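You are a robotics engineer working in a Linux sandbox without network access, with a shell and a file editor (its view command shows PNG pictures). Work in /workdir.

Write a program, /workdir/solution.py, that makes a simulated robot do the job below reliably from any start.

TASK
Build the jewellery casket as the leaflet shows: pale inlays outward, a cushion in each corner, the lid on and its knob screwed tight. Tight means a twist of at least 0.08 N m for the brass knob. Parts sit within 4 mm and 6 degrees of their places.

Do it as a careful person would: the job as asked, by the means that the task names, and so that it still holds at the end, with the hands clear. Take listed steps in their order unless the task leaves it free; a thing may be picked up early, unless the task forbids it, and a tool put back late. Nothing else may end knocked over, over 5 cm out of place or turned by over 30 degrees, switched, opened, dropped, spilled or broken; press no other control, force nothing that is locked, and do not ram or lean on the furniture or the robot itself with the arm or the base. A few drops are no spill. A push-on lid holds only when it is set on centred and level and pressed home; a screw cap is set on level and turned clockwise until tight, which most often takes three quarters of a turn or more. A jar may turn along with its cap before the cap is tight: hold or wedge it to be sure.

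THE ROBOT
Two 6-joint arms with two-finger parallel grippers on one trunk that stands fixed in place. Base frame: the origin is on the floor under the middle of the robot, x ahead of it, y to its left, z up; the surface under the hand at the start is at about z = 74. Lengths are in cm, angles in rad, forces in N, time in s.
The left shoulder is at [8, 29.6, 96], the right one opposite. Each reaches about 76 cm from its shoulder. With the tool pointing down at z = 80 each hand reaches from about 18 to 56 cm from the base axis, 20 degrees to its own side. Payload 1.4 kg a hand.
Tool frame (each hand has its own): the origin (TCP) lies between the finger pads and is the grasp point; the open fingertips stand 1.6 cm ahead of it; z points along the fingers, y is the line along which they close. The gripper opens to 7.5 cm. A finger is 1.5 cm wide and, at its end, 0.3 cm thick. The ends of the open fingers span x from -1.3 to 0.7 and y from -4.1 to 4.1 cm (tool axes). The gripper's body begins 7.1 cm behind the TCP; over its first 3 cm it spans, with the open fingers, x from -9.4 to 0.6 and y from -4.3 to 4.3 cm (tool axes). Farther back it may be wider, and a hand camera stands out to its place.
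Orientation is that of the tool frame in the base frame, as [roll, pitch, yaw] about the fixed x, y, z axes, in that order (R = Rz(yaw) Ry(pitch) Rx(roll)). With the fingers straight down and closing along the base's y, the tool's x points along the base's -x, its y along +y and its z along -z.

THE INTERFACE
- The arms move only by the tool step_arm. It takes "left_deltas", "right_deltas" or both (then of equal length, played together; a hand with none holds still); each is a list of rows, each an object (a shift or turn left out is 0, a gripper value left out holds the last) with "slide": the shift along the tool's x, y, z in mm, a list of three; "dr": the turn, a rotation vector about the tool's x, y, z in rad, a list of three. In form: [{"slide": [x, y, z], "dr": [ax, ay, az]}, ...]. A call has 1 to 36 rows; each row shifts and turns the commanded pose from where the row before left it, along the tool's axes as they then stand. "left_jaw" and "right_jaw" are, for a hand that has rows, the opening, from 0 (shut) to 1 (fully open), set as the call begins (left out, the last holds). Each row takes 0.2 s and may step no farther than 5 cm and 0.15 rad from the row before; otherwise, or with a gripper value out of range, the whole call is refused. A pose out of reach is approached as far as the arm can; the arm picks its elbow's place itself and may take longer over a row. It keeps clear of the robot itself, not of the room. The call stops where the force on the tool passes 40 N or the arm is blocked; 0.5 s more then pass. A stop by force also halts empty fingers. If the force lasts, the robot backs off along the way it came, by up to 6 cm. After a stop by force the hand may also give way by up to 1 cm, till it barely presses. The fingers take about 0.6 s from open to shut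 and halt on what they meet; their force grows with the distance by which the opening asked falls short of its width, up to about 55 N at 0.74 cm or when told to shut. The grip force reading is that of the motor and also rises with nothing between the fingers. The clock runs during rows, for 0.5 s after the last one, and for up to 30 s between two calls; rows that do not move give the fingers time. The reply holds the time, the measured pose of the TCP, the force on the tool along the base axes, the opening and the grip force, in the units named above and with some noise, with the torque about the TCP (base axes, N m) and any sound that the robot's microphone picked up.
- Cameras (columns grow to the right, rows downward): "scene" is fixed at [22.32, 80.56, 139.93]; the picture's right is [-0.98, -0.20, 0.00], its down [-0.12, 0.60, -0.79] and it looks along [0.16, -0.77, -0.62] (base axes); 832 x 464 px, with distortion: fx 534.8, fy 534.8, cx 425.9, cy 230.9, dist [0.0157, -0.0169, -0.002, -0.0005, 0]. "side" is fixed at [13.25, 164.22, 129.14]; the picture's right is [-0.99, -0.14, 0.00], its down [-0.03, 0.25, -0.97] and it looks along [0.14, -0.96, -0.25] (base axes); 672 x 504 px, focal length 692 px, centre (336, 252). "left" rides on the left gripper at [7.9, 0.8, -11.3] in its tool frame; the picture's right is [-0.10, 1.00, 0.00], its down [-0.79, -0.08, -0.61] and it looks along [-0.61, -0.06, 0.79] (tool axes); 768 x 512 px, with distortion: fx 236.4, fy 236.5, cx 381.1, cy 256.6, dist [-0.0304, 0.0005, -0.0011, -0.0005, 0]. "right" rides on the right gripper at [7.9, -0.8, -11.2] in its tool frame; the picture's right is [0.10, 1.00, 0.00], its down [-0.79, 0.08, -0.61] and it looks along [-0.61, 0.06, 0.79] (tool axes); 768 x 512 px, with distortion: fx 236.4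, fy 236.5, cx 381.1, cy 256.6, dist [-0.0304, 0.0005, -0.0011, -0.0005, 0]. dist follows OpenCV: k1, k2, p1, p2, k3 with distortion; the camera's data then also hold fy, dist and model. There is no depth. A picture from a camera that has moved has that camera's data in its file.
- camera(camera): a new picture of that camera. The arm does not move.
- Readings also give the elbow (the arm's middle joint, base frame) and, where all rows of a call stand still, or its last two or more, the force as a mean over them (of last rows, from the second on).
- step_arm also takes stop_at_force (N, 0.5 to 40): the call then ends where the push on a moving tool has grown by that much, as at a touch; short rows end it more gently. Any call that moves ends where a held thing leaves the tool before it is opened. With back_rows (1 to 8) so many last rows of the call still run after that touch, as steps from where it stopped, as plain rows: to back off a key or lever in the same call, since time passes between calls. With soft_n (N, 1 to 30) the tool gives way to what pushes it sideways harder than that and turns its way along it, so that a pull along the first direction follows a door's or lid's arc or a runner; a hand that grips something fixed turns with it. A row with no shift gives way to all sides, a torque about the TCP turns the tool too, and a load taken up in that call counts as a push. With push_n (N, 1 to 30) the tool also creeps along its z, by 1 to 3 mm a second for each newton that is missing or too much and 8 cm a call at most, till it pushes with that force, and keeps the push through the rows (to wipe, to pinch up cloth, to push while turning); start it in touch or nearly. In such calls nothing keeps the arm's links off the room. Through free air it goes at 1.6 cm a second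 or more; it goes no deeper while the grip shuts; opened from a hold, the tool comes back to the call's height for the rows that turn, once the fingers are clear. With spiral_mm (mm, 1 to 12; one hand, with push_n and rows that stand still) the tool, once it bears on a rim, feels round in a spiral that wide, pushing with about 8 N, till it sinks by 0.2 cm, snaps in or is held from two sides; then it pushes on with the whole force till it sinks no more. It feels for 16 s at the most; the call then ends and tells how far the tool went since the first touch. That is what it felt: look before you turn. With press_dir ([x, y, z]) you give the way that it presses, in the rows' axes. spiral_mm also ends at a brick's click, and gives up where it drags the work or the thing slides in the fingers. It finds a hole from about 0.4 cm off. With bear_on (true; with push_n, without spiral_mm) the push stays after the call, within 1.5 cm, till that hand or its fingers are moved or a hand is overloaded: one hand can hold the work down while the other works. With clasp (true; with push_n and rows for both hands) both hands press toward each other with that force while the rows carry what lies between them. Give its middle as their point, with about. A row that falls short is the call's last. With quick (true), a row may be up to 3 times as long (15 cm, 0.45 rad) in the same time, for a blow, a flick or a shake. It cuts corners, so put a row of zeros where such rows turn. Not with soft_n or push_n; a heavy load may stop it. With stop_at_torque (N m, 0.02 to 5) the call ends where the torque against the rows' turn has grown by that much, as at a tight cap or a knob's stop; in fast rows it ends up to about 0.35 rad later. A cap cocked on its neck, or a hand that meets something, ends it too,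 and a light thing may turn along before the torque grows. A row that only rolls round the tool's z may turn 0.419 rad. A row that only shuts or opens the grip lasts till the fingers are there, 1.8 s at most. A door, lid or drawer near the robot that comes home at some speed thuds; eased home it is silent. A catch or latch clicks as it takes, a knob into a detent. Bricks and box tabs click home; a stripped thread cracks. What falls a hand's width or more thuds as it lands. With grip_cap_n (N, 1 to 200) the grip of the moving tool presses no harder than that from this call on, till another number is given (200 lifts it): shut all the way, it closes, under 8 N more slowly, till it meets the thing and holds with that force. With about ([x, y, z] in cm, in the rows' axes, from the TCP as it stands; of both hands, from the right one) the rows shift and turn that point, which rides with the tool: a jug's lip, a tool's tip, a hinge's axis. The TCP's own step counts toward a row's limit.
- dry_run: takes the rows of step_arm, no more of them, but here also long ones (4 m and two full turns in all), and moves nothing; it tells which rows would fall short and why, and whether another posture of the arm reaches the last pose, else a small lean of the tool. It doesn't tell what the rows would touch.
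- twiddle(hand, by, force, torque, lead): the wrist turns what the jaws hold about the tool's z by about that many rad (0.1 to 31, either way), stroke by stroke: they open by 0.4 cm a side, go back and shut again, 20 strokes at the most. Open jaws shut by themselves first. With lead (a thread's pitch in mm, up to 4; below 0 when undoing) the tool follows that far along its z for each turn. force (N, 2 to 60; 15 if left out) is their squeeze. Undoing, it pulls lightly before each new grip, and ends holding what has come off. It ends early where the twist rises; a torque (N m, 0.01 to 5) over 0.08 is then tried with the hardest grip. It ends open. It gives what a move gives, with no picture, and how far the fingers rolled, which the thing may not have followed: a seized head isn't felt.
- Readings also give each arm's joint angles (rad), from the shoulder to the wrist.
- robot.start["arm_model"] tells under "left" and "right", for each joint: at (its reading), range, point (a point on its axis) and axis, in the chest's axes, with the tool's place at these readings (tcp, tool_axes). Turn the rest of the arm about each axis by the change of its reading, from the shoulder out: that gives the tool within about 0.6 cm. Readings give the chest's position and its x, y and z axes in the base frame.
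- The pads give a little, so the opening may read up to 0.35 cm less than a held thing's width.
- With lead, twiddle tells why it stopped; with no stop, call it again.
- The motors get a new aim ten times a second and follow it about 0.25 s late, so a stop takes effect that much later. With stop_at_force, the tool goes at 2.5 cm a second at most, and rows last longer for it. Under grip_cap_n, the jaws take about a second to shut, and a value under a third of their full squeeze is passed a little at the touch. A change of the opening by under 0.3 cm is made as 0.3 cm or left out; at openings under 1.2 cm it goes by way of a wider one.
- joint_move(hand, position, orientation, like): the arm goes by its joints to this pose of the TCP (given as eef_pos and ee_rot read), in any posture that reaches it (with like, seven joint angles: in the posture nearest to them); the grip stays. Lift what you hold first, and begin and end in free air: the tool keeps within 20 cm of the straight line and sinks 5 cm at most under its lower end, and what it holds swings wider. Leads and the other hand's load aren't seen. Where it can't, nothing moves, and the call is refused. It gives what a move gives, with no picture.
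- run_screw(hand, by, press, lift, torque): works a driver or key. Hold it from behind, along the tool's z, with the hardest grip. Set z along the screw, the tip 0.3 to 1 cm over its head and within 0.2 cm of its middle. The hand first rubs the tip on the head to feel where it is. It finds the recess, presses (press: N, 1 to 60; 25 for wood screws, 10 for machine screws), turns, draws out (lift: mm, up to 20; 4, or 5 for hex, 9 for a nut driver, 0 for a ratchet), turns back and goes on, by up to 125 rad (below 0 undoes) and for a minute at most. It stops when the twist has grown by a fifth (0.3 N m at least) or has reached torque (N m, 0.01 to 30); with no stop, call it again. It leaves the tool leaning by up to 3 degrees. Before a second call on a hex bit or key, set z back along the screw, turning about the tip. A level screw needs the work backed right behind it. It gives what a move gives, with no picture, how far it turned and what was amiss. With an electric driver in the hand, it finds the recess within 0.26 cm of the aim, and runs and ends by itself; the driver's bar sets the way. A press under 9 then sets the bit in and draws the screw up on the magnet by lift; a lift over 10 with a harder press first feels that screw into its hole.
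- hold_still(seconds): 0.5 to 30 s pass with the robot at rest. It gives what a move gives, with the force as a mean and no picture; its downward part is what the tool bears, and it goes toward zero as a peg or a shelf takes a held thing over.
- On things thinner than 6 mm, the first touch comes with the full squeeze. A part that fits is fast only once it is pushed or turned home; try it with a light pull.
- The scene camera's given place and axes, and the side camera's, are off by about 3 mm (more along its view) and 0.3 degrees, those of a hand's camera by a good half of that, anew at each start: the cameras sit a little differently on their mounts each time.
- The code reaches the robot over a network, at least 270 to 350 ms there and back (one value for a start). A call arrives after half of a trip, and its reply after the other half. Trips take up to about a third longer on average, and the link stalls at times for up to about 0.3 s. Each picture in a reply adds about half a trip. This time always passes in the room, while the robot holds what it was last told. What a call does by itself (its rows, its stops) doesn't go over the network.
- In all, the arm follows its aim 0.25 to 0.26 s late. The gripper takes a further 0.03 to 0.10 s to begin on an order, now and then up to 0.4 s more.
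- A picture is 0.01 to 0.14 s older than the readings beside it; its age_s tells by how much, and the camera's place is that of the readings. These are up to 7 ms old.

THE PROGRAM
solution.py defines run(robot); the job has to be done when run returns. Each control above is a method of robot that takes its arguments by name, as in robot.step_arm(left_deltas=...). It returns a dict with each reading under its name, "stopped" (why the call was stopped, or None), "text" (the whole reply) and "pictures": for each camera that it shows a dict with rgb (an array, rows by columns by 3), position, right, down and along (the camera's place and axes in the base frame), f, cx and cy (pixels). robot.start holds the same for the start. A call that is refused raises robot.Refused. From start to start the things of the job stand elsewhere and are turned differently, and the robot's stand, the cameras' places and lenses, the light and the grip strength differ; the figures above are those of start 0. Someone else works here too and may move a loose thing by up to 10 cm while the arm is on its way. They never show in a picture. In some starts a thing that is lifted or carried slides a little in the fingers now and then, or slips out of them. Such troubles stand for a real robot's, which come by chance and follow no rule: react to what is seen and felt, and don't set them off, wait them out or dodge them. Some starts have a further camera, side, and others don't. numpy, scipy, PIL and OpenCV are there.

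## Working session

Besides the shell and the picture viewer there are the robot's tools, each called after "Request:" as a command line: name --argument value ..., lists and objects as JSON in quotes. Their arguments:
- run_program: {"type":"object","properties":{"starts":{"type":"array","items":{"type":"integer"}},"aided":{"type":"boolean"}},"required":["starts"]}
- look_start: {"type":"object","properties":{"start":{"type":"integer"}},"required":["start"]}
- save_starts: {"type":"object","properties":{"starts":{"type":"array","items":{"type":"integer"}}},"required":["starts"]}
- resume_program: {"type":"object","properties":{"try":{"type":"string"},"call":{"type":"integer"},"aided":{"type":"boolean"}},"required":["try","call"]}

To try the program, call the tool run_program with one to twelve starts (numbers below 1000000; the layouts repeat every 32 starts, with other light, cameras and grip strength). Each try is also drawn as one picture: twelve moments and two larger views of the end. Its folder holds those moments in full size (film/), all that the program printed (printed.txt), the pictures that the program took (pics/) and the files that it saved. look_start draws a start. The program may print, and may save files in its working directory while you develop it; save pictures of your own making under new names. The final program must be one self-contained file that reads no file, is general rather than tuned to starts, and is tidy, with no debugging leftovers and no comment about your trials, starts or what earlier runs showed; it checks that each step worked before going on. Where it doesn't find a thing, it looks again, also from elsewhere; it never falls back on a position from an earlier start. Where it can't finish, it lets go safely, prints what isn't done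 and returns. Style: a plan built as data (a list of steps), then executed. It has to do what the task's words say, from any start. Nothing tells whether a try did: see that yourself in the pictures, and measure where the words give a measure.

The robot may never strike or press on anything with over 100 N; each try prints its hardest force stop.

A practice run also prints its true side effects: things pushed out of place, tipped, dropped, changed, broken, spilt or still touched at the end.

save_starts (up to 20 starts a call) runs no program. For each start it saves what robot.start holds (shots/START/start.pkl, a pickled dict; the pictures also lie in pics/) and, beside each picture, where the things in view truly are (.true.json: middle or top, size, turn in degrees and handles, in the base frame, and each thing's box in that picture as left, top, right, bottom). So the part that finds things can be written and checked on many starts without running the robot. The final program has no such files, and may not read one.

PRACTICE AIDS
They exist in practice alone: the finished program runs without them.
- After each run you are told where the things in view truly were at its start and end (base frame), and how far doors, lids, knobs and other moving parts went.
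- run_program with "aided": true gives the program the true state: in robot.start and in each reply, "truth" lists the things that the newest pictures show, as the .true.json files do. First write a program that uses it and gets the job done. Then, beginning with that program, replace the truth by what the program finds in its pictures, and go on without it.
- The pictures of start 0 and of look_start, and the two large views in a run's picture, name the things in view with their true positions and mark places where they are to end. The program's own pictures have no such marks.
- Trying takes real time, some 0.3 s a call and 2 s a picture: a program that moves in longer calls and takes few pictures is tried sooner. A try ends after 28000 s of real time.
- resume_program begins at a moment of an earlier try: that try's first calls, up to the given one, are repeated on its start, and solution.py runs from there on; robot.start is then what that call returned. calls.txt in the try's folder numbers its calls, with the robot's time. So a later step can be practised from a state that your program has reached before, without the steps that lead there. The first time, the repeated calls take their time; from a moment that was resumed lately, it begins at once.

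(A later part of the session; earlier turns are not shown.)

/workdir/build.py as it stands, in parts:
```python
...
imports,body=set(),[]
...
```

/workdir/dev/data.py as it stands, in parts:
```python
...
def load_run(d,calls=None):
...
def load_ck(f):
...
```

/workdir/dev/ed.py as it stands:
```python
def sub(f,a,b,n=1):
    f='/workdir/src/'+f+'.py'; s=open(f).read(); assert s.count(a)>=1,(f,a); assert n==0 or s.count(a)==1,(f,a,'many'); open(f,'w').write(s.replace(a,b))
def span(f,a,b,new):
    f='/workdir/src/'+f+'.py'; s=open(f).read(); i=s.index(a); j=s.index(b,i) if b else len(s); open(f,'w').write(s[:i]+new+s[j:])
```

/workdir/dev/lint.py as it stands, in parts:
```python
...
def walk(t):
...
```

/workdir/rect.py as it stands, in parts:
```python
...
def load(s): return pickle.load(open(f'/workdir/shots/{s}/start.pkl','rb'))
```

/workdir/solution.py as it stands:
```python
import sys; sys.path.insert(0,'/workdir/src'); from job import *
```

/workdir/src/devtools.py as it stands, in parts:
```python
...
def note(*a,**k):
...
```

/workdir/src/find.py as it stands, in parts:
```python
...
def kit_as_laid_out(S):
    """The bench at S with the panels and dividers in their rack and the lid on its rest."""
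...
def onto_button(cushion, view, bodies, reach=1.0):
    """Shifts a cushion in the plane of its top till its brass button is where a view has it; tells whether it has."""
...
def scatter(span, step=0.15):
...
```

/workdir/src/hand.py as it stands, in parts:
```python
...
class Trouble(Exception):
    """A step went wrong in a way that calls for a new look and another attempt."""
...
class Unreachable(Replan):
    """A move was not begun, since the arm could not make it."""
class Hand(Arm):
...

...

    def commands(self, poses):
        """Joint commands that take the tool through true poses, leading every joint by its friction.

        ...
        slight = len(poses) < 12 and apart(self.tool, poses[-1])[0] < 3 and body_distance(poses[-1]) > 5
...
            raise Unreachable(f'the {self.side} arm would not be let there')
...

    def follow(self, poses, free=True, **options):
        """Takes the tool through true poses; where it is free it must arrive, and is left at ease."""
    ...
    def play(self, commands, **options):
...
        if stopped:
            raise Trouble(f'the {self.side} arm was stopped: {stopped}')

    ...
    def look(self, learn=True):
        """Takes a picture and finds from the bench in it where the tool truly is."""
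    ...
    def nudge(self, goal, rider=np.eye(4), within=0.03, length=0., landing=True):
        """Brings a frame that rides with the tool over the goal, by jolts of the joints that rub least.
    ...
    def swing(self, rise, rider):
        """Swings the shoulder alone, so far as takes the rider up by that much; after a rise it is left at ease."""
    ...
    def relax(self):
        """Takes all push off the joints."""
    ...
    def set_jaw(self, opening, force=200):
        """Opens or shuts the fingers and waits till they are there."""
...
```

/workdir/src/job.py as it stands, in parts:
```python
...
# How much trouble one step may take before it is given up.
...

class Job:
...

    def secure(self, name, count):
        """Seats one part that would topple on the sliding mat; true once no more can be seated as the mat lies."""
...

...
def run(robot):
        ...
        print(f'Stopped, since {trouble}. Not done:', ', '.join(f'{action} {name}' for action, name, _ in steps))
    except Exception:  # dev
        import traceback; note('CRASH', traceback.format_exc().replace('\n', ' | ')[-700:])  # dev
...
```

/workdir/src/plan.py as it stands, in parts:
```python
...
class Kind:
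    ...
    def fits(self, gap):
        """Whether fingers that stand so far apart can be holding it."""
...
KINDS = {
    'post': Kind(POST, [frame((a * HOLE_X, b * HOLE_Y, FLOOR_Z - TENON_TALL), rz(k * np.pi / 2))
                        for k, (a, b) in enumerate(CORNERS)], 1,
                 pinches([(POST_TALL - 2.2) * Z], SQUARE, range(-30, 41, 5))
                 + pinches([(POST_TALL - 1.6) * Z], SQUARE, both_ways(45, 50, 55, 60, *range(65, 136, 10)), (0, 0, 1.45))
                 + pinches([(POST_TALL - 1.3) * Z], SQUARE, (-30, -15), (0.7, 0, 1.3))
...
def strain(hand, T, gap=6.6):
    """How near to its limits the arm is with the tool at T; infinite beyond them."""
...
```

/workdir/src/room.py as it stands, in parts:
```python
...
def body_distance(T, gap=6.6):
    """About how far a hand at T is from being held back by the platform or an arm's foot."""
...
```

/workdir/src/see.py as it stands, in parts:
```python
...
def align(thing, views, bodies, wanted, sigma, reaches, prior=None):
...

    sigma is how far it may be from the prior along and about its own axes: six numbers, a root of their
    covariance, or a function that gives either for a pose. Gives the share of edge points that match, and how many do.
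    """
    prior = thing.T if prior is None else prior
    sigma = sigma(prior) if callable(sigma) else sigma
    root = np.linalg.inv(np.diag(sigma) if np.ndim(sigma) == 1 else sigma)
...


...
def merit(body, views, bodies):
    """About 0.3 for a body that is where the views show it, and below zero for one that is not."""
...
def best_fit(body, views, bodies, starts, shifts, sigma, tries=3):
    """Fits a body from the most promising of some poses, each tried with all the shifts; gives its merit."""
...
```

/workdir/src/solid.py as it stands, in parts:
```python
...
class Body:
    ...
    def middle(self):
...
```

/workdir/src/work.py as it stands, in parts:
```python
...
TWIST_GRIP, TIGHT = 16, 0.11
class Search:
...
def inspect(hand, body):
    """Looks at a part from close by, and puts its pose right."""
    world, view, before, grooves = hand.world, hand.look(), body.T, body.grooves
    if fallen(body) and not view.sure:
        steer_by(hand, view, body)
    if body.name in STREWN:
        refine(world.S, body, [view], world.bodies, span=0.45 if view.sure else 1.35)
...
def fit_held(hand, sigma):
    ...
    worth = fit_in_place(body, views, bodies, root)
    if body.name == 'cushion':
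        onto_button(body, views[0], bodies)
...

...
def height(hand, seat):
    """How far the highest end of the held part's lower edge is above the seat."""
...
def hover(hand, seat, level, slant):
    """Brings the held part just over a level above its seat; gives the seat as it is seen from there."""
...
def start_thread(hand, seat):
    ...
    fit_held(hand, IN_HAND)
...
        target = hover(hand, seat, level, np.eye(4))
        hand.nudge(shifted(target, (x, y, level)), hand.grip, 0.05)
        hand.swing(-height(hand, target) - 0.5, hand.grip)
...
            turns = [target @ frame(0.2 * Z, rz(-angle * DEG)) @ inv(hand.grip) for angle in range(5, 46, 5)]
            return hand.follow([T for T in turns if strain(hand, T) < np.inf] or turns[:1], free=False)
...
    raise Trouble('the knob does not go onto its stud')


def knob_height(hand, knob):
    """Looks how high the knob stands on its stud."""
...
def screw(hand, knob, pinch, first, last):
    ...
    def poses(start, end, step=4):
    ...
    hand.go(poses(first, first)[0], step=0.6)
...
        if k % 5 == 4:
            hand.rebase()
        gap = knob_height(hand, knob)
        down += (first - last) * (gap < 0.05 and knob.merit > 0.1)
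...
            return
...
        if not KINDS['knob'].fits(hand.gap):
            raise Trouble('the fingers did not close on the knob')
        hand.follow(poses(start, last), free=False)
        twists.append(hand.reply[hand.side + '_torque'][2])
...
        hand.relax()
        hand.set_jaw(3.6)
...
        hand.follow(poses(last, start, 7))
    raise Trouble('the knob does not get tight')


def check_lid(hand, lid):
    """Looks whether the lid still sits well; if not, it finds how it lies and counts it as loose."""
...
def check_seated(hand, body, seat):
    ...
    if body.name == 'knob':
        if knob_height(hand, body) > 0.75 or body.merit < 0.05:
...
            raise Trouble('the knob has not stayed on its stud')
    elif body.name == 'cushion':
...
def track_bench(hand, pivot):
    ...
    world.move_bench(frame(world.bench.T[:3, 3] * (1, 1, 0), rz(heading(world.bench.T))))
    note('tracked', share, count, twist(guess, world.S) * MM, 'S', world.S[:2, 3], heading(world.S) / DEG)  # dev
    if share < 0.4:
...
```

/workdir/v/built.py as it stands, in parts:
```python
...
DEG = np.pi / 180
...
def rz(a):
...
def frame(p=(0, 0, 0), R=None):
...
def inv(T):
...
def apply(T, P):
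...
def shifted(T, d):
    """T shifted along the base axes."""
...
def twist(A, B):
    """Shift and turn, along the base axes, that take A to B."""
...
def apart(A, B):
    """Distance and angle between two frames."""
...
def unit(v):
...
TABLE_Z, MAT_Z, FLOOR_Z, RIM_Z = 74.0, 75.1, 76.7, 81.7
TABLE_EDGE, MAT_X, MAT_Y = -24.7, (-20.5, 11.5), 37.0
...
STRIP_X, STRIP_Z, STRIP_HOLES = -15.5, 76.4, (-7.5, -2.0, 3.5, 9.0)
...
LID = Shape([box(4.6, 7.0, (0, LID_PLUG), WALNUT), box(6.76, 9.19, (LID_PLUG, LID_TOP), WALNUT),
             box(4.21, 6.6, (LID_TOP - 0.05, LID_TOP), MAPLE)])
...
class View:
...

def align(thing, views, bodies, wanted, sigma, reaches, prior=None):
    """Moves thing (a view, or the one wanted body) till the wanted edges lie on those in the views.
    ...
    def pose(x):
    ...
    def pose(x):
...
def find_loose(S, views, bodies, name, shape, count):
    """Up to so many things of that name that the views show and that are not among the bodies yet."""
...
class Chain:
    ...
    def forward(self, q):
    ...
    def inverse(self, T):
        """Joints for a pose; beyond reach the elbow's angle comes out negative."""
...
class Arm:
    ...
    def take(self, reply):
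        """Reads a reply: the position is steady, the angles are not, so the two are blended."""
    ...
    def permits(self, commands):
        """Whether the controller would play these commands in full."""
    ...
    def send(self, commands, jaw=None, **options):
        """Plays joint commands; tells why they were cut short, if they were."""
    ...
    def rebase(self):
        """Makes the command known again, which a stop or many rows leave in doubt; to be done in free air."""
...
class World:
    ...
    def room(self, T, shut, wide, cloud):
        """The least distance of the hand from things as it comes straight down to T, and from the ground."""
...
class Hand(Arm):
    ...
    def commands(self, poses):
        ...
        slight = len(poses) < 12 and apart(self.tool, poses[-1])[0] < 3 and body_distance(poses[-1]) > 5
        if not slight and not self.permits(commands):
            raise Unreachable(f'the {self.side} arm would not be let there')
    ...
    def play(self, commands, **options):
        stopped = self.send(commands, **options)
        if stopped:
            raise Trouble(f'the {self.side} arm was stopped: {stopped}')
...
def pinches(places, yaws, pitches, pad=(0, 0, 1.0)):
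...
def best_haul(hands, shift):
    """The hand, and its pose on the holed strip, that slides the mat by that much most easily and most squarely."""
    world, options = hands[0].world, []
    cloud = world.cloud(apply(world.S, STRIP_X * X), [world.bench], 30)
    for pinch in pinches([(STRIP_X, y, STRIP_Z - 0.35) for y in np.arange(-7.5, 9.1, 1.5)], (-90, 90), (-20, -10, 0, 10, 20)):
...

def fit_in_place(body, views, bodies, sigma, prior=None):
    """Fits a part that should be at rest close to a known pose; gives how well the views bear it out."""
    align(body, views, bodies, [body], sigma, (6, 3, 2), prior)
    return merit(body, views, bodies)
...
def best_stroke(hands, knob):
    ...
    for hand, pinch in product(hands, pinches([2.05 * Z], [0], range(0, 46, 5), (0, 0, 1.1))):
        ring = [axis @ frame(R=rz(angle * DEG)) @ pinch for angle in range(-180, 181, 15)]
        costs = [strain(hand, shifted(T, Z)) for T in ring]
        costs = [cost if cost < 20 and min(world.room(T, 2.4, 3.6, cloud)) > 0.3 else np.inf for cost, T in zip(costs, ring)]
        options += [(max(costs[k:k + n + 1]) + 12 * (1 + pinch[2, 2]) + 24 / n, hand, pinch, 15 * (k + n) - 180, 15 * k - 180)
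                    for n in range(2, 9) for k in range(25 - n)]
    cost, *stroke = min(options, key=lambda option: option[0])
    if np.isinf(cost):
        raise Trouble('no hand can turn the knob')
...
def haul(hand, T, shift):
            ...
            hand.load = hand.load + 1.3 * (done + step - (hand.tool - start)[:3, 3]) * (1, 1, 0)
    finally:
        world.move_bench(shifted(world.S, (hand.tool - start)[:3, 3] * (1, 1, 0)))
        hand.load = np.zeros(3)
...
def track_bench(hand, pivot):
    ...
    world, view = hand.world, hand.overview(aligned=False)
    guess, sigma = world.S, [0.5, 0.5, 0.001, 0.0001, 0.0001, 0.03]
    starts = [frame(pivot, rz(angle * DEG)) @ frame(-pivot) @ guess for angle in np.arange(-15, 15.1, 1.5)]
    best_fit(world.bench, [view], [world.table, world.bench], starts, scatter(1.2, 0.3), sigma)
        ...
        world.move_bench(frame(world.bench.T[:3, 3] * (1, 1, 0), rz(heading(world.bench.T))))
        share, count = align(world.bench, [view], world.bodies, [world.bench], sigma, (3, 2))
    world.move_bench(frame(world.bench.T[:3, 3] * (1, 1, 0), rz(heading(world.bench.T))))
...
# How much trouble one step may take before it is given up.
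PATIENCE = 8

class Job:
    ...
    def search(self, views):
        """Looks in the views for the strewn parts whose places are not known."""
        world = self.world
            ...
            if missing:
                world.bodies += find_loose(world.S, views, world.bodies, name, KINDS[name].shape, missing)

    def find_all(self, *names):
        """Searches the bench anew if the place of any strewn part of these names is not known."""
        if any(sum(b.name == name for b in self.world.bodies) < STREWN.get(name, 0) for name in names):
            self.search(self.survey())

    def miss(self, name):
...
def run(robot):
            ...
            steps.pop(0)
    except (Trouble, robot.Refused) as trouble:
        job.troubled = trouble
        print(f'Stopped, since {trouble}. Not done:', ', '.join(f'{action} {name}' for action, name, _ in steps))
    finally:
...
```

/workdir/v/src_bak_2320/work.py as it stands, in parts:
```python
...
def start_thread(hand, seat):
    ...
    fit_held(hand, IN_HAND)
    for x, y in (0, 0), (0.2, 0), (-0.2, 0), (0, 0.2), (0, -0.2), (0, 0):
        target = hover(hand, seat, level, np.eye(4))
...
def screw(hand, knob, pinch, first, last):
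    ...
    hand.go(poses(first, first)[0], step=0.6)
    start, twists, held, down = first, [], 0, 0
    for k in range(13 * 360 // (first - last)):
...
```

```bash
cd /workdir && diff -rq src v/src_bak_039 | grep -v pycache; cd dev && cat > e_tmp.py <<'E'
from ed import *
# knob: firmer grip where the fingers slip early
span('work','    start, twists, held, down = first, [], 0, 0','def check_lid','''    start, grip, twists, proofs, down = first, TWIST_GRIP, [], 0, 0
    for k in range(14 * 360 // (first - last)):
        if k % 5 == 4:
            hand.rebase()
        gap = knob_height(hand, knob)
        down += (first - last) * (gap < 0.05 and knob.merit > 0.1)
        if gap < 0.16 and proofs > 1 or down > 1200:
            return
        hand.set_jaw(0, grip)
        if not KINDS['knob'].fits(hand.gap):
            raise Trouble('the fingers did not close on the knob')
        hand.follow(poses(start, last), free=False)
        twists.append(hand.reply[hand.side + '_torque'][2])
        resisted = twists[-1] - np.median(twists[:-1]) if k > 1 else 0
        proofs += resisted > TIGHT and gap < 0.2
        note('stroke', len(twists), twists[-1], proofs, grip, hand.gap, hand.squeeze, (hand.command - hand.q)[5] * 1e3, hand.force)  # dev
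        if resisted < 1.4 * TIGHT and (gap < 0.1 and resisted > TIGHT / 2 or down > 720):
            # The fingers slip too early to prove the twist.
            grip = min(1.3 * grip, 40)
        hand.relax()
        hand.set_jaw(3.6)
        start = last + 30 if resisted > TIGHT else first
        hand.follow(poses(last, start, 7))
    raise Trouble('the knob does not get tight')


''')
# knob: slid along the pads
sub('work','''    if body.name == 'cushion':
        onto_button(body, views[0], bodies)
    note('held\'''','''    if body.name == 'cushion':
        onto_button(body, views[0], bodies)
    if body.name == 'knob' and worth < 0.12:
        seen, along_pads = body.T, scatter(1.05)[:, [0, 2, 1]] @ tool[:3, :3].T
        if best_fit(body, views, bodies, [seen], along_pads, root) < 0.25:
            body.T = seen
        note('slid', merit(body, views, bodies), twist(seen, body.T) * MM)  # dev
    note('held\'''')
span('work','    for x, y in (0, 0), (0.2, 0), (-0.2, 0)','def knob_height','''    for x, y in (0, 0), (0, 0), (0.2, 0), (-0.2, 0), (0, 0.2), (0, -0.2):
        target = hover(hand, seat, level, np.eye(4))
        hand.nudge(shifted(target, (x, y, level)), hand.grip, 0.05)
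        hand.swing(-height(hand, target) - 0.5, hand.grip)
        view, knob = hand.look(learn=False), hand.held
        note('landed', twist(target, knob.T) * MM, body=knob)  # dev
        early, sight = knob.T[2, 3] - target[2, 3] - level, knob.middle() - view.T[:3, 3]
        if early < -0.07:
            turns = [target @ frame(0.2 * Z, rz(-angle * DEG)) @ inv(hand.grip) for angle in range(5, 46, 5)]
            return hand.follow([T for T in turns if strain(hand, T) < np.inf] or turns[:1], free=False)
        if early > 0.2:
            # It hangs lower than it seemed, which the camera cannot tell along its line of sight.
            hand.grip = inv(view.tool) @ shifted(knob.T, unit(sight) * min(early / abs(unit(sight)[2]), 0.9))
    raise Trouble('the knob does not go onto its stud')


''')
sub('work','''        if knob_height(hand, body) > 0.75 or body.merit < 0.05:
''','''        if knob_height(hand, body) > 0.75 or body.merit < 0.05:
            body.T = seat if body.merit < 0.05 else body.T
''')
# commands held off the platform's guard
sub('hand','''    def commands(self, poses):''','''    def held_off(self, command):
        """The command, moved forward if it leads a little too near to the robot's body to be played."""
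        T = self.chain.forward(command)
        lacking = 0.25 - body_distance(T, self.gap)
        return self.chain.inverse(shifted(T, lacking * X)) if 0 < lacking < 1 else command

    def commands(self, poses):''')
sub('hand','''        if not slight and not self.permits(commands):''','''        if not slight and not self.permits([self.held_off(command) for command in commands]):''')
sub('hand','''        stopped = self.send(commands, **options)
        if stopped:''','''        stopped = self.send([self.held_off(command) for command in commands], **options)
        if stopped:''')
sub('work','''    hand.look()
    pad, lean = inv''','''    hand.look()
    if body_distance(T) < 3 and np.linalg.norm((hand.tool - T)[:2, 3]) > 0.35:
        raise Unreachable(f'the {hand.side} hand is held off the {body.name}')
    pad, lean = inv''')
sub('job','PATIENCE = 8','PATIENCE = 10')
E
python e_tmp.py && cat > kn2.py <<'E'
from data import *
from work import *
import time
for run,calls in (('039_start5020',(835,838,847)),('039_start5014',(867,872,885,906))):
    d=f'/workdir/runs/{run}'
    N=pickle.load(open(d+'/log.pkl','rb'))['notes']
    cks=sorted(int(f[-8:-4]) for f in glob.glob(d+'/ck*.pkl'))
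    for c,k in [(c,k) for c,a,k in N if a[0]=='held' and c in calls]:
        ck=max(x for x in cks if x<=c)
        V=load_run(run,lambda x:c-2<=x<=c)['views'][-2:]
        J=load_ck(f'{d}/ck{ck:04d}.pkl'); W=J['world']; b=[b for b in W.bodies if b.name=='knob'][0]; b.T=T0=k['pose']
        tool=V[0].T@inv(J['hands'][1].mount); m0=merit(b,V,W.bodies); t=time.time()
        m=best_fit(b,V,W.bodies,[T0],scatter(1.05)[:,[0,2,1]]@tool[:3,:3].T,[.06,.06,.06,.01,.01,.01])
        print(run,c,round(m0,2),round(m,2),'world',(b.T-T0)[:3,3]*10,'tool',(b.T-T0)[:3,3]@tool[:3,:3]*10,round(time.time()-t,1))
E
python kn2.py; cd ..; awk '/CHECKPOINT knob/{f=1} /CHECKPOINT tighten/{f=0} f&&/\] (landed|nudged|knob)/' runs/039_start5014/notes.txt | cut -c1-140
```

```text
039_start5020 835 -0.0 0.45 world [ 2.954  6.239 -4.31 ] tool [-3.391  0.129  7.397] 0.1
039_start5020 838 0.0 0.43 world [ 2.568  5.523 -3.635] tool [-3.058  0.132  6.399] 0.1
039_start5020 847 0.01 0.41 world [ 2.552  5.549 -3.607] tool [-3.056  0.131  6.4  ] 0.1
039_start5014 867 0.19 0.35 world [-0.422 10.196 -4.851] tool [-4.691  0.304 10.274] 0.0
039_start5014 872 0.19 0.35 world [ 4.733  8.881 -4.828] tool [-4.58   0.261 10.175] 0.0
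039_start5014 885 0.1 0.33 world [ 3.964  6.997 -4.733] tool [-3.191  0.003  8.769] 0.1
039_start5014 906 0.14 0.3 world [ 2.162  4.294 -3.708] tool [-1.383  0.26   5.906] 0.1
[860] nudged 1.6 0.2 hover 1.804
[880] nudged 1.5 1.1 1.1 1.3 1.0 0.6 hover 4.004
[882] landed [-0.62 -0.47  7.17 -0.37  0.85  0.01]
[901] nudged ^ ^ ^ 3.4 3.0 3.6 3.4 3.1 3.0 3.0 3.1 3.1 3.2 2.9 2.9 2.9 hover 3.717
[903] landed [-0.45 -1.76  6.89 -0.61  0.42 -0.14]
[922] nudged ^ ^ 3.4 3.2 3.2 3.1 3.0 3.0 3.0 3.1 3.3 3.3 3.0 3.0 3.1 3.0 hover 3.076
[924] landed [-3.55 -1.22  6.76 -0.86  0.93  0.17]
[944] nudged ^ ^ 4.1 3.6 2.9 3.4 3.4 3.4 3.4 3.4 3.0 3.4 3.2 2.9 2.9 3.0 hover 4.147
[946] landed [-0.86  0.29  6.36 -0.39  0.85  0.31]
[952] knob 3.8 0.421 lid 0.376 [-0.45  1.53 -0.02 -0.06  0.03  0.29]
```

```bash
cd /workdir/dev && cat > e_tmp.py <<'E'
from ed import *
sub('work','''        seen, along_pads = body.T, scatter(1.05)[:, [0, 2, 1]] @ tool[:3, :3].T
        if best_fit(body, views, bodies, [seen], along_pads, root) < 0.25:
            body.T = seen
''','''        # It may have slid along the pads, which takes both views to tell.
        seen, along_pads = body.T, scatter(1.05)[:, [0, 2, 1]] @ tool[:3, :3].T
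        if best_fit(body, views, bodies, [seen], along_pads, root) < 0.25 or merit(body, views[1:], bodies) < 0.15:
            body.T = seen
''')
sub('work','''        share, count = align(world.bench, [view], world.bodies, [world.bench], sigma, (3, 2))''','''        share, _ = align(world.bench, [view], world.bodies, [world.bench], sigma, (3, 2))''')
sub('work',"note('tracked', share, count,","note('tracked', share,")
E
python e_tmp.py; cd ..; python build.py v/built.py && python dev/lint.py v/built.py; cat src/geom.py src/solid.py; awk 'length>125' v/built.py | cut -c1-170 | head -40
```

```text
2497 lines
unused local side in gripper_solids
unused local others in outline
unused local step in find_bench
unused local step in find_leaflet
unused local core in candidates
unused local around in candidates
unused local outer in candidates
unused local rim in turn_by_grooves
unused local tones in turn_by_grooves
unused local T in route
unused local ball in solids
unused local tall in board
unused local barred in picking_costs
unused local clear in free_spots
unused local roll in lying_spots
unused local goals in detour
unused local turns in choose
unused local T in choose
unused local swept in in_the_way
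unused local askew in best_haul
unused local axis in best_stroke
unused local cloud in best_stroke
unused local hand in best_stroke
unused local pinch in best_stroke
unused local axis in poses
unused local guess in track_bench
unused run
import numpy as np
from scipy.spatial.transform import Rotation
from devtools import *  # dev

# ---------------------------------------------------------------- geometry

X, Y, Z = np.eye(3)
DOWN = np.diag([-1., 1., -1.])
DEG = np.pi / 180


def expm(v):
    return Rotation.from_rotvec(v).as_matrix()


def logm(R):
    return Rotation.from_matrix(R).as_rotvec()


def rx(a):
    c, s = np.cos(a), np.sin(a)
    return np.array([[1, 0, 0], [0, c, -s], [0, s, c]])


def ry(a):
    c, s = np.cos(a), np.sin(a)
    return np.array([[c, 0, s], [0, 1, 0], [-s, 0, c]])


def rz(a):
    c, s = np.cos(a), np.sin(a)
    return np.array([[c, -s, 0], [s, c, 0], [0, 0, 1]])


def frame(p=(0, 0, 0), R=None):
    T = np.eye(4)
    T[:3, 3] = p
    if R is not None:
        T[:3, :3] = R
    return T


def inv(T):
    return frame(-T[:3, :3].T @ T[:3, 3], T[:3, :3].T)


def apply(T, P):
    return np.asarray(P, float) @ T[:3, :3].T + T[:3, 3]


def moved(T, x):
    """T shifted by x[:3] and turned by x[3:] along its own axes."""
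    return T @ frame(x[:3], expm(x[3:]))


def shifted(T, d):
    """T shifted along the base axes."""
    return frame(T[:3, 3] + d, T[:3, :3])


def twisted(T, x):
    """T shifted by x[:3] and turned by x[3:] along the base axes."""
    return frame(T[:3, 3] + x[:3], expm(x[3:]) @ T[:3, :3])


def twist(A, B):
    """Shift and turn, along the base axes, that take A to B."""
    return np.r_[B[:3, 3] - A[:3, 3], logm(B[:3, :3] @ A[:3, :3].T)]


def apart(A, B):
    """Distance and angle between two frames."""
    x = twist(A, B)
    return np.linalg.norm(x[:3]), np.linalg.norm(x[3:])


def between(A, B, step=1.5, turn=0.1):
    """Frames along the straight way from A (left out) to B."""
    x = twist(A, B)
    n = int(max(1, np.ceil(np.linalg.norm(x[:3]) / step), np.ceil(np.linalg.norm(x[3:]) / turn)))
    return [twisted(A, x * i / n) for i in range(1, n + 1)]


def downward(yaw=0., pitch=0., roll=0.):
    """Tool axes with the fingers down, then leant ahead (pitch), to the left (roll) and yawed."""
    return rz(yaw) @ ry(-pitch) @ rx(roll) @ DOWN


def heading(T):
    return np.arctan2(T[1, 0], T[0, 0])


def unit(v):
    return v / (np.linalg.norm(v, axis=-1, keepdims=True) + 1e-12)


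def grid(*axes):
    return np.stack(np.meshgrid(*axes, indexing='ij'), -1).reshape(-1, len(axes))
from geom import *

# ---------------------------------------------------------------- solids made of boxes

AIR, TABLE, BEECH, FELT, WALNUT, VELVET, MAPLE, BRASS, PAPER, STEEL, UNKNOWN = range(11)
COLOURS = np.array([(1, 1, 1), (215, 185, 125), (215, 170, 105), (75, 110, 75), (115, 72, 42),
                    (145, 45, 52), (220, 190, 125), (190, 150, 50), (215, 200, 180), (70, 70, 72),
                    (190, 170, 150)], float)


def box(x, y, z, material=AIR):
    """Each extent is a half width about zero or a pair of bounds."""
    spans = np.array([(-a, a) if np.isscalar(a) else sorted(a) for a in (x, y, z)], float)
    return spans[:, 0], spans[:, 1], material


def cut(solid, *voids):
    """The boxes that are left of a box once the voids are taken out of it."""
    boxes = [solid]
    for void_lo, void_hi, _ in voids:
        left = []
        for lo, hi, material in boxes:
            if (np.minimum(hi, void_hi) - np.maximum(lo, void_lo) <= 1e-6).any():
                left.append((lo, hi, material))
                continue
            for a in (2, 0, 1):
                axis = np.arange(3) == a
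                if void_lo[a] > lo[a] + 1e-6:
                    left.append((lo, np.where(axis, void_lo, hi), material))
                    lo = np.where(axis, void_lo, lo)
                if void_hi[a] < hi[a] - 1e-6:
                    left.append((np.where(axis, void_hi, lo), hi, material))
                    hi = np.where(axis, void_hi, hi)
        boxes = left
    return boxes


def turned(profile, squareness=2.):
    """Points on rings (radius, height) about z; they are circles, or rounded squares if squarer."""
    way = np.stack([f(np.arange(40) * np.pi / 20) for f in (np.cos, np.sin)], 1)
    way /= np.linalg.norm(way, squareness, axis=1)[:, None]
    return np.vstack([np.c_[radius * way, np.full(40, z)] for radius, z in profile])


class Shape:
    """A union of boxes, with sample points (P) and directions (D) along its edges.

    A round thing also has skins: points on its convex pieces, whose outline is what pictures show of it.
    """

    def __init__(self, boxes, spacing=0.5, skins=()):
        self.skins = skins
        self.lo, self.hi, self.mat = (np.array(column) for column in zip(*boxes))
        self.bounds, self.volume = np.array([self.lo.min(0), self.hi.max(0)]), (self.hi - self.lo).prod(1).sum()
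        points, axes = [], []
        for lo, size in zip(self.lo, self.hi - self.lo):
            for a in np.flatnonzero((size > 0.12) & (size < 100)):
                n = int(max(1, round(min(size[a] / spacing, 1.7 * (size[a] / spacing) ** 0.75))))
                points.append(lo + size * np.roll(grid((np.arange(n) + 0.5) / n, (0, 1), (0, 1)), a, 1))
                axes += [a] * 4 * n
        P, A, E = np.vstack(points), np.array(axes), np.eye(3)
        around = np.sort([self.material(P + 0.02 * (u * E[(A + 1) % 3] + v * E[(A + 2) % 3]))
                          for u in (-1, 1) for v in (-1, 1)], 0)
        air = (around == AIR).sum(0)
        keep = np.flatnonzero((air == 1) | (air == 3) | ((air == 2) & (around[2] != around[3])))
        keep = keep[np.unique(np.round(2 * P[keep] / spacing + 0.13), axis=0, return_index=True)[1]]
        self.P, self.D = (np.vstack(skins), None) if skins else (P[keep], E[A[keep]])

    def material(self, P):
        inside = ((P[:, None] > self.lo) & (P[:, None] < self.hi)).all(2)
        return np.where(inside.any(1), self.mat[::-1][inside[:, ::-1].argmax(1)], AIR)

    def cast(self, origin, rays):
        """The rays that hit, with the length, material and face axis of each hit."""
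        k = 1 / np.where(np.abs(rays) < 1e-9, 1e-9, rays).T
        a, b = (self.bounds - origin)[:, :, None] * k
        near = np.flatnonzero(np.minimum(a, b).max(0) < np.maximum(a, b).min(0))
        k = k[:, near]
        best, mat, axis = np.full(len(near), np.inf), np.zeros(len(near), int), np.zeros(len(near), int)
        for lo, hi, material in zip(self.lo - origin, self.hi - origin, self.mat) if len(near) else ():
            a, b = lo[:, None] * k, hi[:, None] * k
            enter = np.minimum(a, b)
            t = enter.max(0)
            hit = np.flatnonzero((t < np.maximum(a, b).min(0)) & (t > 0) & (t < best + 1e-4))
            best[hit], mat[hit], axis[hit] = t[hit], material, enter[:, hit].argmax(0)
        ok = np.isfinite(best)
        return near[ok], best[ok], mat[ok], axis[ok]


class Body:
    """A named shape at a pose T in the base frame; a firm one may serve as a landmark."""

    def __init__(self, name, shape, T, firm=False):
        self.name, self.shape, self.T, self.firm = name, shape, T, firm
        self.seat, self.merit, self.grooves = None, 0, np.zeros(3)
        self.barred, self.stops, self.skew, self.endwise = [], [], 0, False

    def middle(self):
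        return apply(self.T, self.shape.bounds.mean(0))


def cast(bodies, origin, rays):
    """For each ray: length to the first hit, its material, the body's number and the normal."""
    n = len(rays)
    length, mat, who, normal = np.full(n, 1e4), np.full(n, UNKNOWN), np.full(n, -1), np.zeros((n, 3))
    for j, body in enumerate(bodies):
        R = body.T[:3, :3]
        local = rays @ R
        hits = body.shape.cast((origin - body.T[:3, 3]) @ R, local)
        nearer = hits[1] < length[hits[0]]
        i, t, material, axis = (column[nearer] for column in hits)
        length[i], mat[i], who[i] = t, material, j
        normal[i] = -np.sign(local[i, axis])[:, None] * R.T[axis]
    return length, mat, who, normal
            self.take(self.robot.joint_move(hand=self.side, position=T[:3, 3].tolist(), like=self.reply[self.side + '_joint angles'],
        return apply(body.T, body.shape.P)[:, 2].min() > MAT_Z - 0.5 and MAT_X[0] + 0.9 < x < MAT_X[1] and abs(y) < MAT_Y - 0.3
        return 1.6 + max([RIM_Z] + [b.T[2, 3] + b.shape.bounds[1, 2] + 0.8 * (b.shape is LID) + 1.8 * (b.name == 'lid with knob')
    for pinch in pinches([(STRIP_X, y, STRIP_Z - 0.35) for y in np.arange(-7.5, 9.1, 1.5)], (-90, 90), (-20, -10, 0, 10, 20)):
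            fit_in_place(host, views, world.bodies, [0.03, 0.03, 0.005, 0.003, 0.003, 0.1 / host.shape.bounds[1, 1] / 4], host.T)
        options += [(max(costs[k:k + n + 1]) + 12 * (1 + pinch[2, 2]) + 24 / n, hand, pinch, 15 * (k + n) - 180, 15 * k - 180)
        return [axis @ frame(R=rz(angle * DEG)) @ pinch for angle in np.linspace(start, end, 2 + abs(end - start) // step)[1:]]
    place(Move(hand, body, inv(hand.grip), min([hand.taken_from] + spots, key=lambda T: 25 if T is hand.taken_from else awkwardness(T)), False))
```

```bash
cd /workdir && grep -H "TROUBLE\|GIVEUP" runs/0{2[5-9],3*}_*/notes.txt 2>/dev/null | sed 's/.*TROUBLE //; s/.*GIVEUP /GIVEUP /; s/left\|right/X/' | sort | uniq -c | sort -rn | head -40; grep -H "slipped from\|\(panel\|divider\|lid\) is not where" runs/*/notes.txt | cut -c1-140 | tail -20
```

```text
     88 the post lies otherwise than it seemed
     67 the X arm would not be let there
     61 the X arm cannot reach that far
     33 no post is found that a hand can bring to its place
     28 the post is not where it was seen
     15 no cushion is found that a hand can bring to its place
     14 the fingers did not close on the long panel
     13 the fingers did not close on the knob
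     11 the cross divider does not go in
     10 no knob is found that a hand can bring to its place
      6 GIVEUP no post is found that a hand can bring to its place
      5 the post is out of reach that way
      5 the post does not go in
      5 the cushion is not where it was seen
      5 the cushion has not gone all the way down
      4 the long panel does not go in
      4 the knob lies otherwise than it seemed
      4 the X arm was stopped: stopped in row 5 (left hand): the arm was blocked; the commanded pose is now the measured one
      4 GIVEUP no cushion is found that a hand can bring to its place
      3 the short panel does not go in
      3 the post has not gone all the way down
      3 the X arm was stopped: out of reach
      3 no long panel is found that a hand can bring to its place
      2 the post has its grooves elsewhere than it seemed
      2 the long panel has not gone all the way down
      2 the knob has slipped from the fingers
      2 the knob has not stayed on its stud
      2 the cushion lies otherwise than it seemed
      2 the cushion is out of reach that way
      2 GIVEUP the post takes too many moves
      2 GIVEUP the fingers did not close on the long panel
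      2 GIVEUP the fingers did not close on the knob
      2 GIVEUP no knob is found that a hand can bring to its place
      1 the short panel has not gone all the way down
      1 the long panel is not where it was seen
      1 the knob is not where it was seen
      1 the knob does not go onto its stud
      1 the fingers did not close on the cushion
      1 the X arm was stopped: stopped in row 7 (left hand): the force on the tool passed its limit at 40 N (the readings are from after the stop); the commanded pose is now the measured one
      1 the X arm was stopped: stopped in row 6 (left hand): the arm was blocked; the commanded pose is now the measured one
runs/024_start23/notes.txt:[330] TROUBLE the long panel is not where it was seen
runs/027_start26/notes.txt:[1218] TROUBLE the knob has slipped from the fingers
runs/031_start2016/notes.txt:[1439] TROUBLE the long panel is not where it was seen
runs/034_start4021/notes.txt:[1178] TROUBLE the knob has slipped from the fingers
```

```bash
cd /workdir && for f in 031_start2016:1439 024_start23:330; do r=${f%:*}; c=${f#*:}; echo == $r; grep "TROUBLE\|\] move\|inspect\|sunk\|pressed\|GIVEUP" runs/$r/notes.txt | awk -F'[][]' -v c=$c '$2>=c-90 && $2<=c+5' | cut -c1-170 | tail -9; done; grep -H "did not close on the long panel" runs/*/notes.txt | cut -d: -f1 | uniq -c;  grep -H "lid is not\|inspect lid" runs/03[3-9]*/notes.txt | awk '{print $5}' | sort -n | head -8 | tr '\n' ' '; grep -h "inspect \(long\|short\|cross\)" runs/039*/notes.txt | awk '{print $6}' | sort -n | awk '{a[NR]=$1} END{print a[1],a[3],a[int(NR/10)],a[int(NR/2)],NR}'
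```

```text
== 031_start2016
[1368] sunk 37 46.666 [-2.05  1.91 46.67  1.9   0.91  0.41]
[1406] TROUBLE the long panel does not go in
[1435] move left [33.1  -9.29 77.6 ] [50.39  9.53 76.7 ] True 0.0 tool [ 0.   10.   89.64]
[1439] inspect long panel False -0.362 0 44 [0. 0. 0. 0. 0. 0.]
[1439] TROUBLE the long panel is not where it was seen
[1440] move left [53.34 34.02 77.6 ] [39.19  9.6  76.7 ] True 0.0 tool [  0.     0.   -90.36]
== 024_start23
[315] sunk 4 0.474 [ 0.25  0.33  0.47  0.04 -0.45 -0.01]
[321] move left [59.51 29.45 77.6 ] [60.94  4.95 76.7 ] True tool [ 0.   20.   89.86]
[327] inspect long panel -0.11 0 66 [ 0.14  0.03 -0.    0.   -0.03  0.11]
[330] inspect long panel -0.197 0 48 [ 0.01  0.04 -0.   -0.    0.01 -0.08]
[330] TROUBLE the long panel is not where it was seen
[332] move left [63.81 29.44 77.6 ] [49.74  4.97 76.7 ] True tool [  0.   -10.   -90.14]
      8 runs/032_start3011/notes.txt
      8 runs/032_start3021/notes.txt
0.252 0.271 0.363 0.376 0.39 0.39 0.411 0.422 -0.175 -0.129 -0.002 0.168 140
```

```bash
cd /workdir/dev && cat > rk.py <<'E'
from data import *
from plan import *
for run in ('039_start5020','039_start5014','039_start5007','039_start4998','039_start5010'):
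    d=f'/workdir/runs/{run}'
    cks=sorted(int(f[-8:-4]) for f in glob.glob(d+'/ck*.pkl'))
    W=load_ck(f'{d}/ck{cks[0]:04d}.pkl')['world']; V=load_run(run,lambda x:x<=cks[0])['views']
    print(run,'present',len(V),np.array([merit(b,V,W.bodies) for b in W.bodies[2:10]]).round(2))
    c=cks[-4]; W=load_ck(f'{d}/ck{c:04d}.pkl')['world']; V=load_run(run,lambda x:c-60<x<=c)['views'][-9:]
    print(run,'absent ',len(V),np.array([merit(b,V,W.bodies+[b]) for b in kit_as_laid_out(W.S)[2:]]).round(2))
E
python rk.py
```

```text
039_start5020 present 9 [0.53 0.5  0.51 0.48 0.47 0.48 0.48 0.52]
039_start5020 absent  9 [-0.31 -0.26 -0.35 -0.38  0.03 -0.35 -0.17 -0.31]
039_start5014 present 9 [0.53 0.51 0.5  0.43 0.46 0.44 0.47 0.52]
039_start5014 absent  9 [-0.18 -0.2  -0.33 -0.28 -0.07 -0.04  0.3   0.49]
039_start5007 present 9 [0.49 0.48 0.46 0.45 0.46 0.47 0.45 0.53]
039_start5007 absent  9 [-0.4  -0.28 -0.17 -0.07 -0.23 -0.21  0.1   0.53]
039_start4998 present 9 [0.51 0.47 0.45 0.36 0.47 0.48 0.45 0.52]
039_start4998 absent  9 [-0.31 -0.38 -0.31 -0.46 -0.35 -0.26  0.17  0.5 ]
039_start5010 present 9 [0.52 0.51 0.48 0.5  0.48 0.49 0.47 0.53]
039_start5010 absent  9 [-0.45 -0.22 -0.18 -0.08  0.22 -0.05 -0.33 -0.35]
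```

```bash
cd /workdir/dev && cat > e_tmp.py <<'E'
from ed import *
sub('job','''        """Looks in the views for the strewn parts whose places are not known."""''','''        """Looks in the views for the parts whose places are not known: anywhere if strewn, else where they are kept."""''')
sub('job','''                world.bodies += find_loose(world.S, views, world.bodies, name, KINDS[name].shape, missing)
''','''                world.bodies += find_loose(world.S, views, world.bodies, name, KINDS[name].shape, missing)
        for body in kit_as_laid_out(world.S)[2:]:
            known = [b for b in world.bodies if b.shape is body.shape]
            missing = len(known) < len(KINDS[body.name].seats) and all(apart(body.T, b.T)[0] > 1 for b in known)
            if missing and merit(body, views, world.bodies + [body]) > 0.28:
                world.bodies.append(body)
''')
sub('job','''    except (Trouble, robot.Refused) as trouble:
        note('GIVEUP', trouble)  # dev
''','''    except Exception as trouble:
        import traceback; note('GIVEUP' if isinstance(trouble, Trouble) else 'CRASH', traceback.format_exc().replace('\\n', ' | ')[-700:])  # dev
''')
span('job','    except Exception:  # dev','    finally:\n        job.withdraw','')
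sub('arm','''            self.take(self.robot.joint_move(hand=self.side, position=T[:3, 3].tolist(), like=self.reply[self.side + '_joint angles'],
                                            orientation=Rotation.from_matrix(T[:3, :3]).as_euler('xyz').tolist()))
''','''            self.take(self.robot.joint_move(hand=self.side, position=T[:3, 3].tolist(),
                                            orientation=Rotation.from_matrix(T[:3, :3]).as_euler('xyz').tolist(),
                                            like=self.reply[self.side + '_joint angles']))
''')
sub('room','''        return apply(body.T, body.shape.P)[:, 2].min() > MAT_Z - 0.5 and MAT_X[0] + 0.9 < x < MAT_X[1] and abs(y) < MAT_Y - 0.3
''','''        lowest = apply(body.T, body.shape.P)[:, 2].min()
        return lowest > MAT_Z - 0.5 and MAT_X[0] + 0.9 < x < MAT_X[1] and abs(y) < MAT_Y - 0.3
''')
sub('room','''        return 1.6 + max([RIM_Z] + [b.T[2, 3] + b.shape.bounds[1, 2] + 0.8 * (b.shape is LID) + 1.8 * (b.name == 'lid with knob')
                                    for b in parts if b.T[2, 2] > 0.5])
''','''        tops = [b.T[2, 3] + b.shape.bounds[1, 2] + 0.8 * (b.shape is LID) + 1.8 * (b.name == 'lid with knob')
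                for b in parts if b.T[2, 2] > 0.5]
        return 1.6 + max([RIM_Z] + tops)
''')
sub('plan','''    for pinch in pinches([(STRIP_X, y, STRIP_Z - 0.35) for y in np.arange(-7.5, 9.1, 1.5)], (-90, 90), (-20, -10, 0, 10, 20)):
''','''    places = [(STRIP_X, y, STRIP_Z - 0.35) for y in np.arange(-7.5, 9.1, 1.5)]
    for pinch in pinches(places, (-90, 90), range(-20, 21, 10)):
''')
sub('work','''            fit_in_place(host, views, world.bodies, [0.03, 0.03, 0.005, 0.003, 0.003, 0.1 / host.shape.bounds[1, 1] / 4], host.T)
''','''            sigma = [0.03, 0.03, 0.005, 0.003, 0.003, 0.025 / host.shape.bounds[1, 1]]
            fit_in_place(host, views, world.bodies, sigma)
''')
sub('work','''def fit_in_place(body, views, bodies, sigma, prior=None):''','''def fit_in_place(body, views, bodies, sigma):''')
sub('work','''    align(body, views, bodies, [body], sigma, (6, 3, 2), prior)''','''    align(body, views, bodies, [body], sigma, (6, 3, 2))''')
sub('see','''def align(thing, views, bodies, wanted, sigma, reaches, prior=None):''','''def align(thing, views, bodies, wanted, sigma, reaches):''')
sub('see','''    sigma is how far it may be from the prior along and about its own axes: six numbers, a root of their
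    covariance, or a function that gives either for a pose. Gives the share of edge points that match, and how many do.
    """
    prior = thing.T if prior is None else prior
''','''    sigma is how far it may move along and about its own axes: six numbers, a root of their covariance,
    or a function that gives either for a pose. Gives the share of edge points that match, and how many do.
    """
    prior = thing.T
''')
sub('work','''        costs = [cost if cost < 20 and min(world.room(T, 2.4, 3.6, cloud)) > 0.3 else np.inf for cost, T in zip(costs, ring)]
        options += [(max(costs[k:k + n + 1]) + 12 * (1 + pinch[2, 2]) + 24 / n, hand, pinch, 15 * (k + n) - 180, 15 * k - 180)
                    for n in range(2, 9) for k in range(25 - n)]
''','''        costs = [cost if cost < 20 and min(world.room(T, 2.4, 3.6, cloud)) > 0.3 else np.inf
                 for cost, T in zip(costs, ring)]
        options += [(max(costs[k:k + n + 1]) + 12 * (1 + pinch[2, 2]) + 24 / n, hand, pinch, angles[k + n], angles[k])
                    for n in range(2, 9) for k in range(len(angles) - n)]
''')
sub('work','''    world, options = hands[0].world, []
    axis, cloud = frame''','''    world, options, angles = hands[0].world, [], range(-180, 181, 15)
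    axis, cloud = frame''')
sub('work','''@ pinch for angle in range(-180, 181, 15)]''','''@ pinch for angle in angles]''')
sub('work','''        return [axis @ frame(R=rz(angle * DEG)) @ pinch for angle in np.linspace(start, end, 2 + abs(end - start) // step)[1:]]
''','''        angles = np.linspace(start, end, 2 + abs(end - start) // step)[1:]
        return [axis @ frame(R=rz(angle * DEG)) @ pinch for angle in angles]
''')
sub('work','''    place(Move(hand, body, inv(hand.grip), min([hand.taken_from] + spots, key=lambda T: 25 if T is hand.taken_from else awkwardness(T)), False))''','''    spot = min([hand.taken_from] + spots, key=lambda T: 25 if T is hand.taken_from else awkwardness(T))
    place(Move(hand, body, inv(hand.grip), spot, False))''')
sub('work','''    guess, sigma = world.S, [0.5, 0.5, 0.001, 0.0001, 0.0001, 0.03]
    starts = [frame(pivot, rz(angle * DEG)) @ frame(-pivot) @ guess for''','''    guess = world.S  # dev
    sigma = [0.5, 0.5, 0.001, 0.0001, 0.0001, 0.03]
    starts = [frame(pivot, rz(angle * DEG)) @ frame(-pivot) @ world.S for''')
E
python e_tmp.py; grep -n "align(" ../src/*.py | grep -v "def \|# dev" | cut -c1-170; cat > lint2.py <<'E'
import ast,sys,builtins
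src=open(sys.argv[1]).read(); tree=ast.parse(src)
top=set(dir(builtins))
for n in tree.body:
    if isinstance(n,(ast.FunctionDef,ast.ClassDef)):
        if n.name in top-set(dir(builtins)): print('redefined',n.name)
        top.add(n.name)
    elif isinstance(n,(ast.Import,ast.ImportFrom)): top|={(a.asname or a.name) for a in n.names}
    else: top|={x.id for x in ast.walk(n) if isinstance(x,ast.Name) and isinstance(x.ctx,ast.Store)}
loads={x.id for x in ast.walk(tree) if isinstance(x,ast.Name) and isinstance(x.ctx,ast.Load)}
print('unused globals',sorted(top-set(dir(builtins))-loads))
attrs={x.attr for x in ast.walk(tree) if isinstance(x,ast.Attribute) and isinstance(x.ctx,ast.Load)}
print('unread attrs',sorted({x.attr for x in ast.walk(tree) if isinstance(x,ast.Attribute) and isinstance(x.ctx,ast.Store)}-attrs))
def funcs():
    for n in tree.body:
        if isinstance(n,ast.FunctionDef): yield n
        if isinstance(n,ast.ClassDef):
            for m in n.body:
                if isinstance(m,ast.FunctionDef):
                    if m.name not in attrs and not m.name.startswith('__'): print('method not called by name',m.name)
                    yield m
for f in funcs():
    st={x.id for x in ast.walk(f) if isinstance(x,ast.Name) and isinstance(x.ctx,ast.Store)}|{x.arg for x in ast.walk(f) if isinstance(x,ast.arg)}|{x.name for x in ast.walk(f) if isinstance(x,(ast.FunctionDef,ast.ExceptHandler)) and x is not f and x.name}
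    ld={x.id for x in ast.walk(f) if isinstance(x,ast.Name) and isinstance(x.ctx,ast.Load)}
    if st-ld-{'_','self'}: print('unused in',f.name,st-ld-{'_','self'})
    if ld-st-top: print('UNDEFINED in',f.name,ld-st-top)
for i,l in enumerate(src.split('\n'),1):
    if len(l)>125 or l!=l.rstrip(): print('line',i,len(l))
E
cd ..; python build.py v/built.py && python dev/lint2.py v/built.py; grep -n "#" v/built.py | grep -v "^[0-9]*:# ----" | cut -c1-150
```

```text
../src/find.py:38:    share, count = align(view, [view], bodies, bodies[1:], [1, 1, 1, 0.01, 0.01, 0.01], (10, 6, 3, 2))
../src/find.py:299:        align(body, views, bodies, [body], sigma, (2,))
../src/hand.py:179:            share, count = align(view, [view], world.bodies, firm, sigma, (24, 12, 6, 3, 2) if rough else (10, 5, 3, 2))
../src/hand.py:210:            share, _ = align(view, [view], world.bodies, firm, [1, 1, 1, 0.01, 0.01, 0.01], reaches)
../src/see.py:268:        align(body, views, bodies, [body], sigma, (5, 3, 2))
../src/work.py:38:    align(body, views, bodies, [body], sigma, (6, 3, 2))
../src/work.py:534:        share, _ = align(world.bench, [view], world.bodies, [world.bench], sigma, (3, 2))
2510 lines
unused globals ['run']
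unread attrs []
method not called by name secure
unused in secure {'count'}
method not called by name clear
method not called by name draw
method not called by name push_back
method not called by name tighten
227:# The bench frame has its origin on the floor under the middle of the casket's base.
253:# A post has its origin at the tip of its tenon and its grooves in the faces toward -x and -y.
269:# The leaflet has its origin in the middle of its lower edge and leans back toward +x.
272:# The shelf that the robot's arms stand on, in the base frame.
298:# The table, in the frame in which the bench is first found.
304:# Slices through a finger in the tool frame: z, least x, greatest x, inner y, outer y.
307:# The outline that a hand's camera sees of a wide open finger: up the pad's far edge, round the tip and down its back.
682:    # Walnut may gleam, so what is darker than the table or the paper behind it is no sign against a post.
763:    # The shadow of the platform looks like a thing that lies along it.
918:# How far each joint's command leads its reading while it turns up, and while it turns down (rad).
924:# The joints that are nudged; a jolt of the command turns each by a share of what it has beyond its bite.
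981:    # Joint offsets, tool shift, stand shift, backlash, sag, stand tilt, joint gains.
1111:# The gripper's plate, its body, the camera and the camera's bracket, in the tool frame.
1114:# The points of the hand, beside its fingertips, that the controller keeps away from the robot's own body.
1473:    seats: list       # its places in the bench frame
1474:    turns: int        # in how many ways, turned about z, it sits alike
1475:    pinches: list     # tool poses in its own frame
1476:    width: float      # between the fingers
1477:    opening: float    # of the fingers as they come and go
1478:    gates: list       # height above the seat at which it enters, the parts that take it there, and where
1536:# How a fallen post is taken that lies too far off and too much askew to be taken by its sides.
1548:# Where the casket's base is best worked on, and the point of the bench frame that the mat's weight bears on.
1772:# The play of a part in its seat, and the height from which one that is well inside drops home by itself.
1774:# How far a held part may have shifted and turned in the fingers between two looks.
1776:# The grip under which the fingers slip round a tight knob, and the twist that shows it to be tight (N, N m).
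1840:        # A thing that a search has found again where it was doubted is there, however poorly it shows from here.
1869:        # It may have slid along the pads, which takes both views to tell.
1903:        # A hard grip would wedge a leaning board in its slot: it is drawn out lightly first.
2018:            # It has touched down early, so it has slid down in the fingers.
2103:            # It hangs lower than it seemed, which the camera cannot tell along its line of sight.
2164:            # The fingers slip too early to prove the twist.
2231:        # The board leans in the mouth of its grooves: pushed upright between loose fingers, it slides down.
2300:# What is done, to which part, and to how many of it: the leaflet's steps in their order, with the mat slid
2301:# within easy reach once the posts stand, and slid back at the end.
2306:# The actions that only make the others easier: the job goes on if one of them fails.
2308:# Where each hand looks over its side of the bench from: x, y from the base, z, yaw and pitch.
2310:# How they are varied from one survey to the next.
2312:# How much trouble one step may take before it is given up.
```

```bash
cd /workdir && sed -i 's/    def secure(self, name, count):/    def secure(self, name, _):/' src/job.py && echo '{"file": "/workdir/runs/039_start5016/ck0315.pkl", "stop": "long panel"}' > resume.json && cat solution.py && ls runs/039_start5007/ck1* && grep CHECKPOINT runs/039_start5007/notes.txt | tail -5
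```

```text
import sys; sys.path.insert(0,'/workdir/src'); from job import *
runs/039_start5007/ck1030.pkl
runs/039_start5007/ck1228.pkl
[915] CHECKPOINT cushion
[958] CHECKPOINT lid
[995] CHECKPOINT knob
[1030] CHECKPOINT tighten
[1228] CHECKPOINT mat
```

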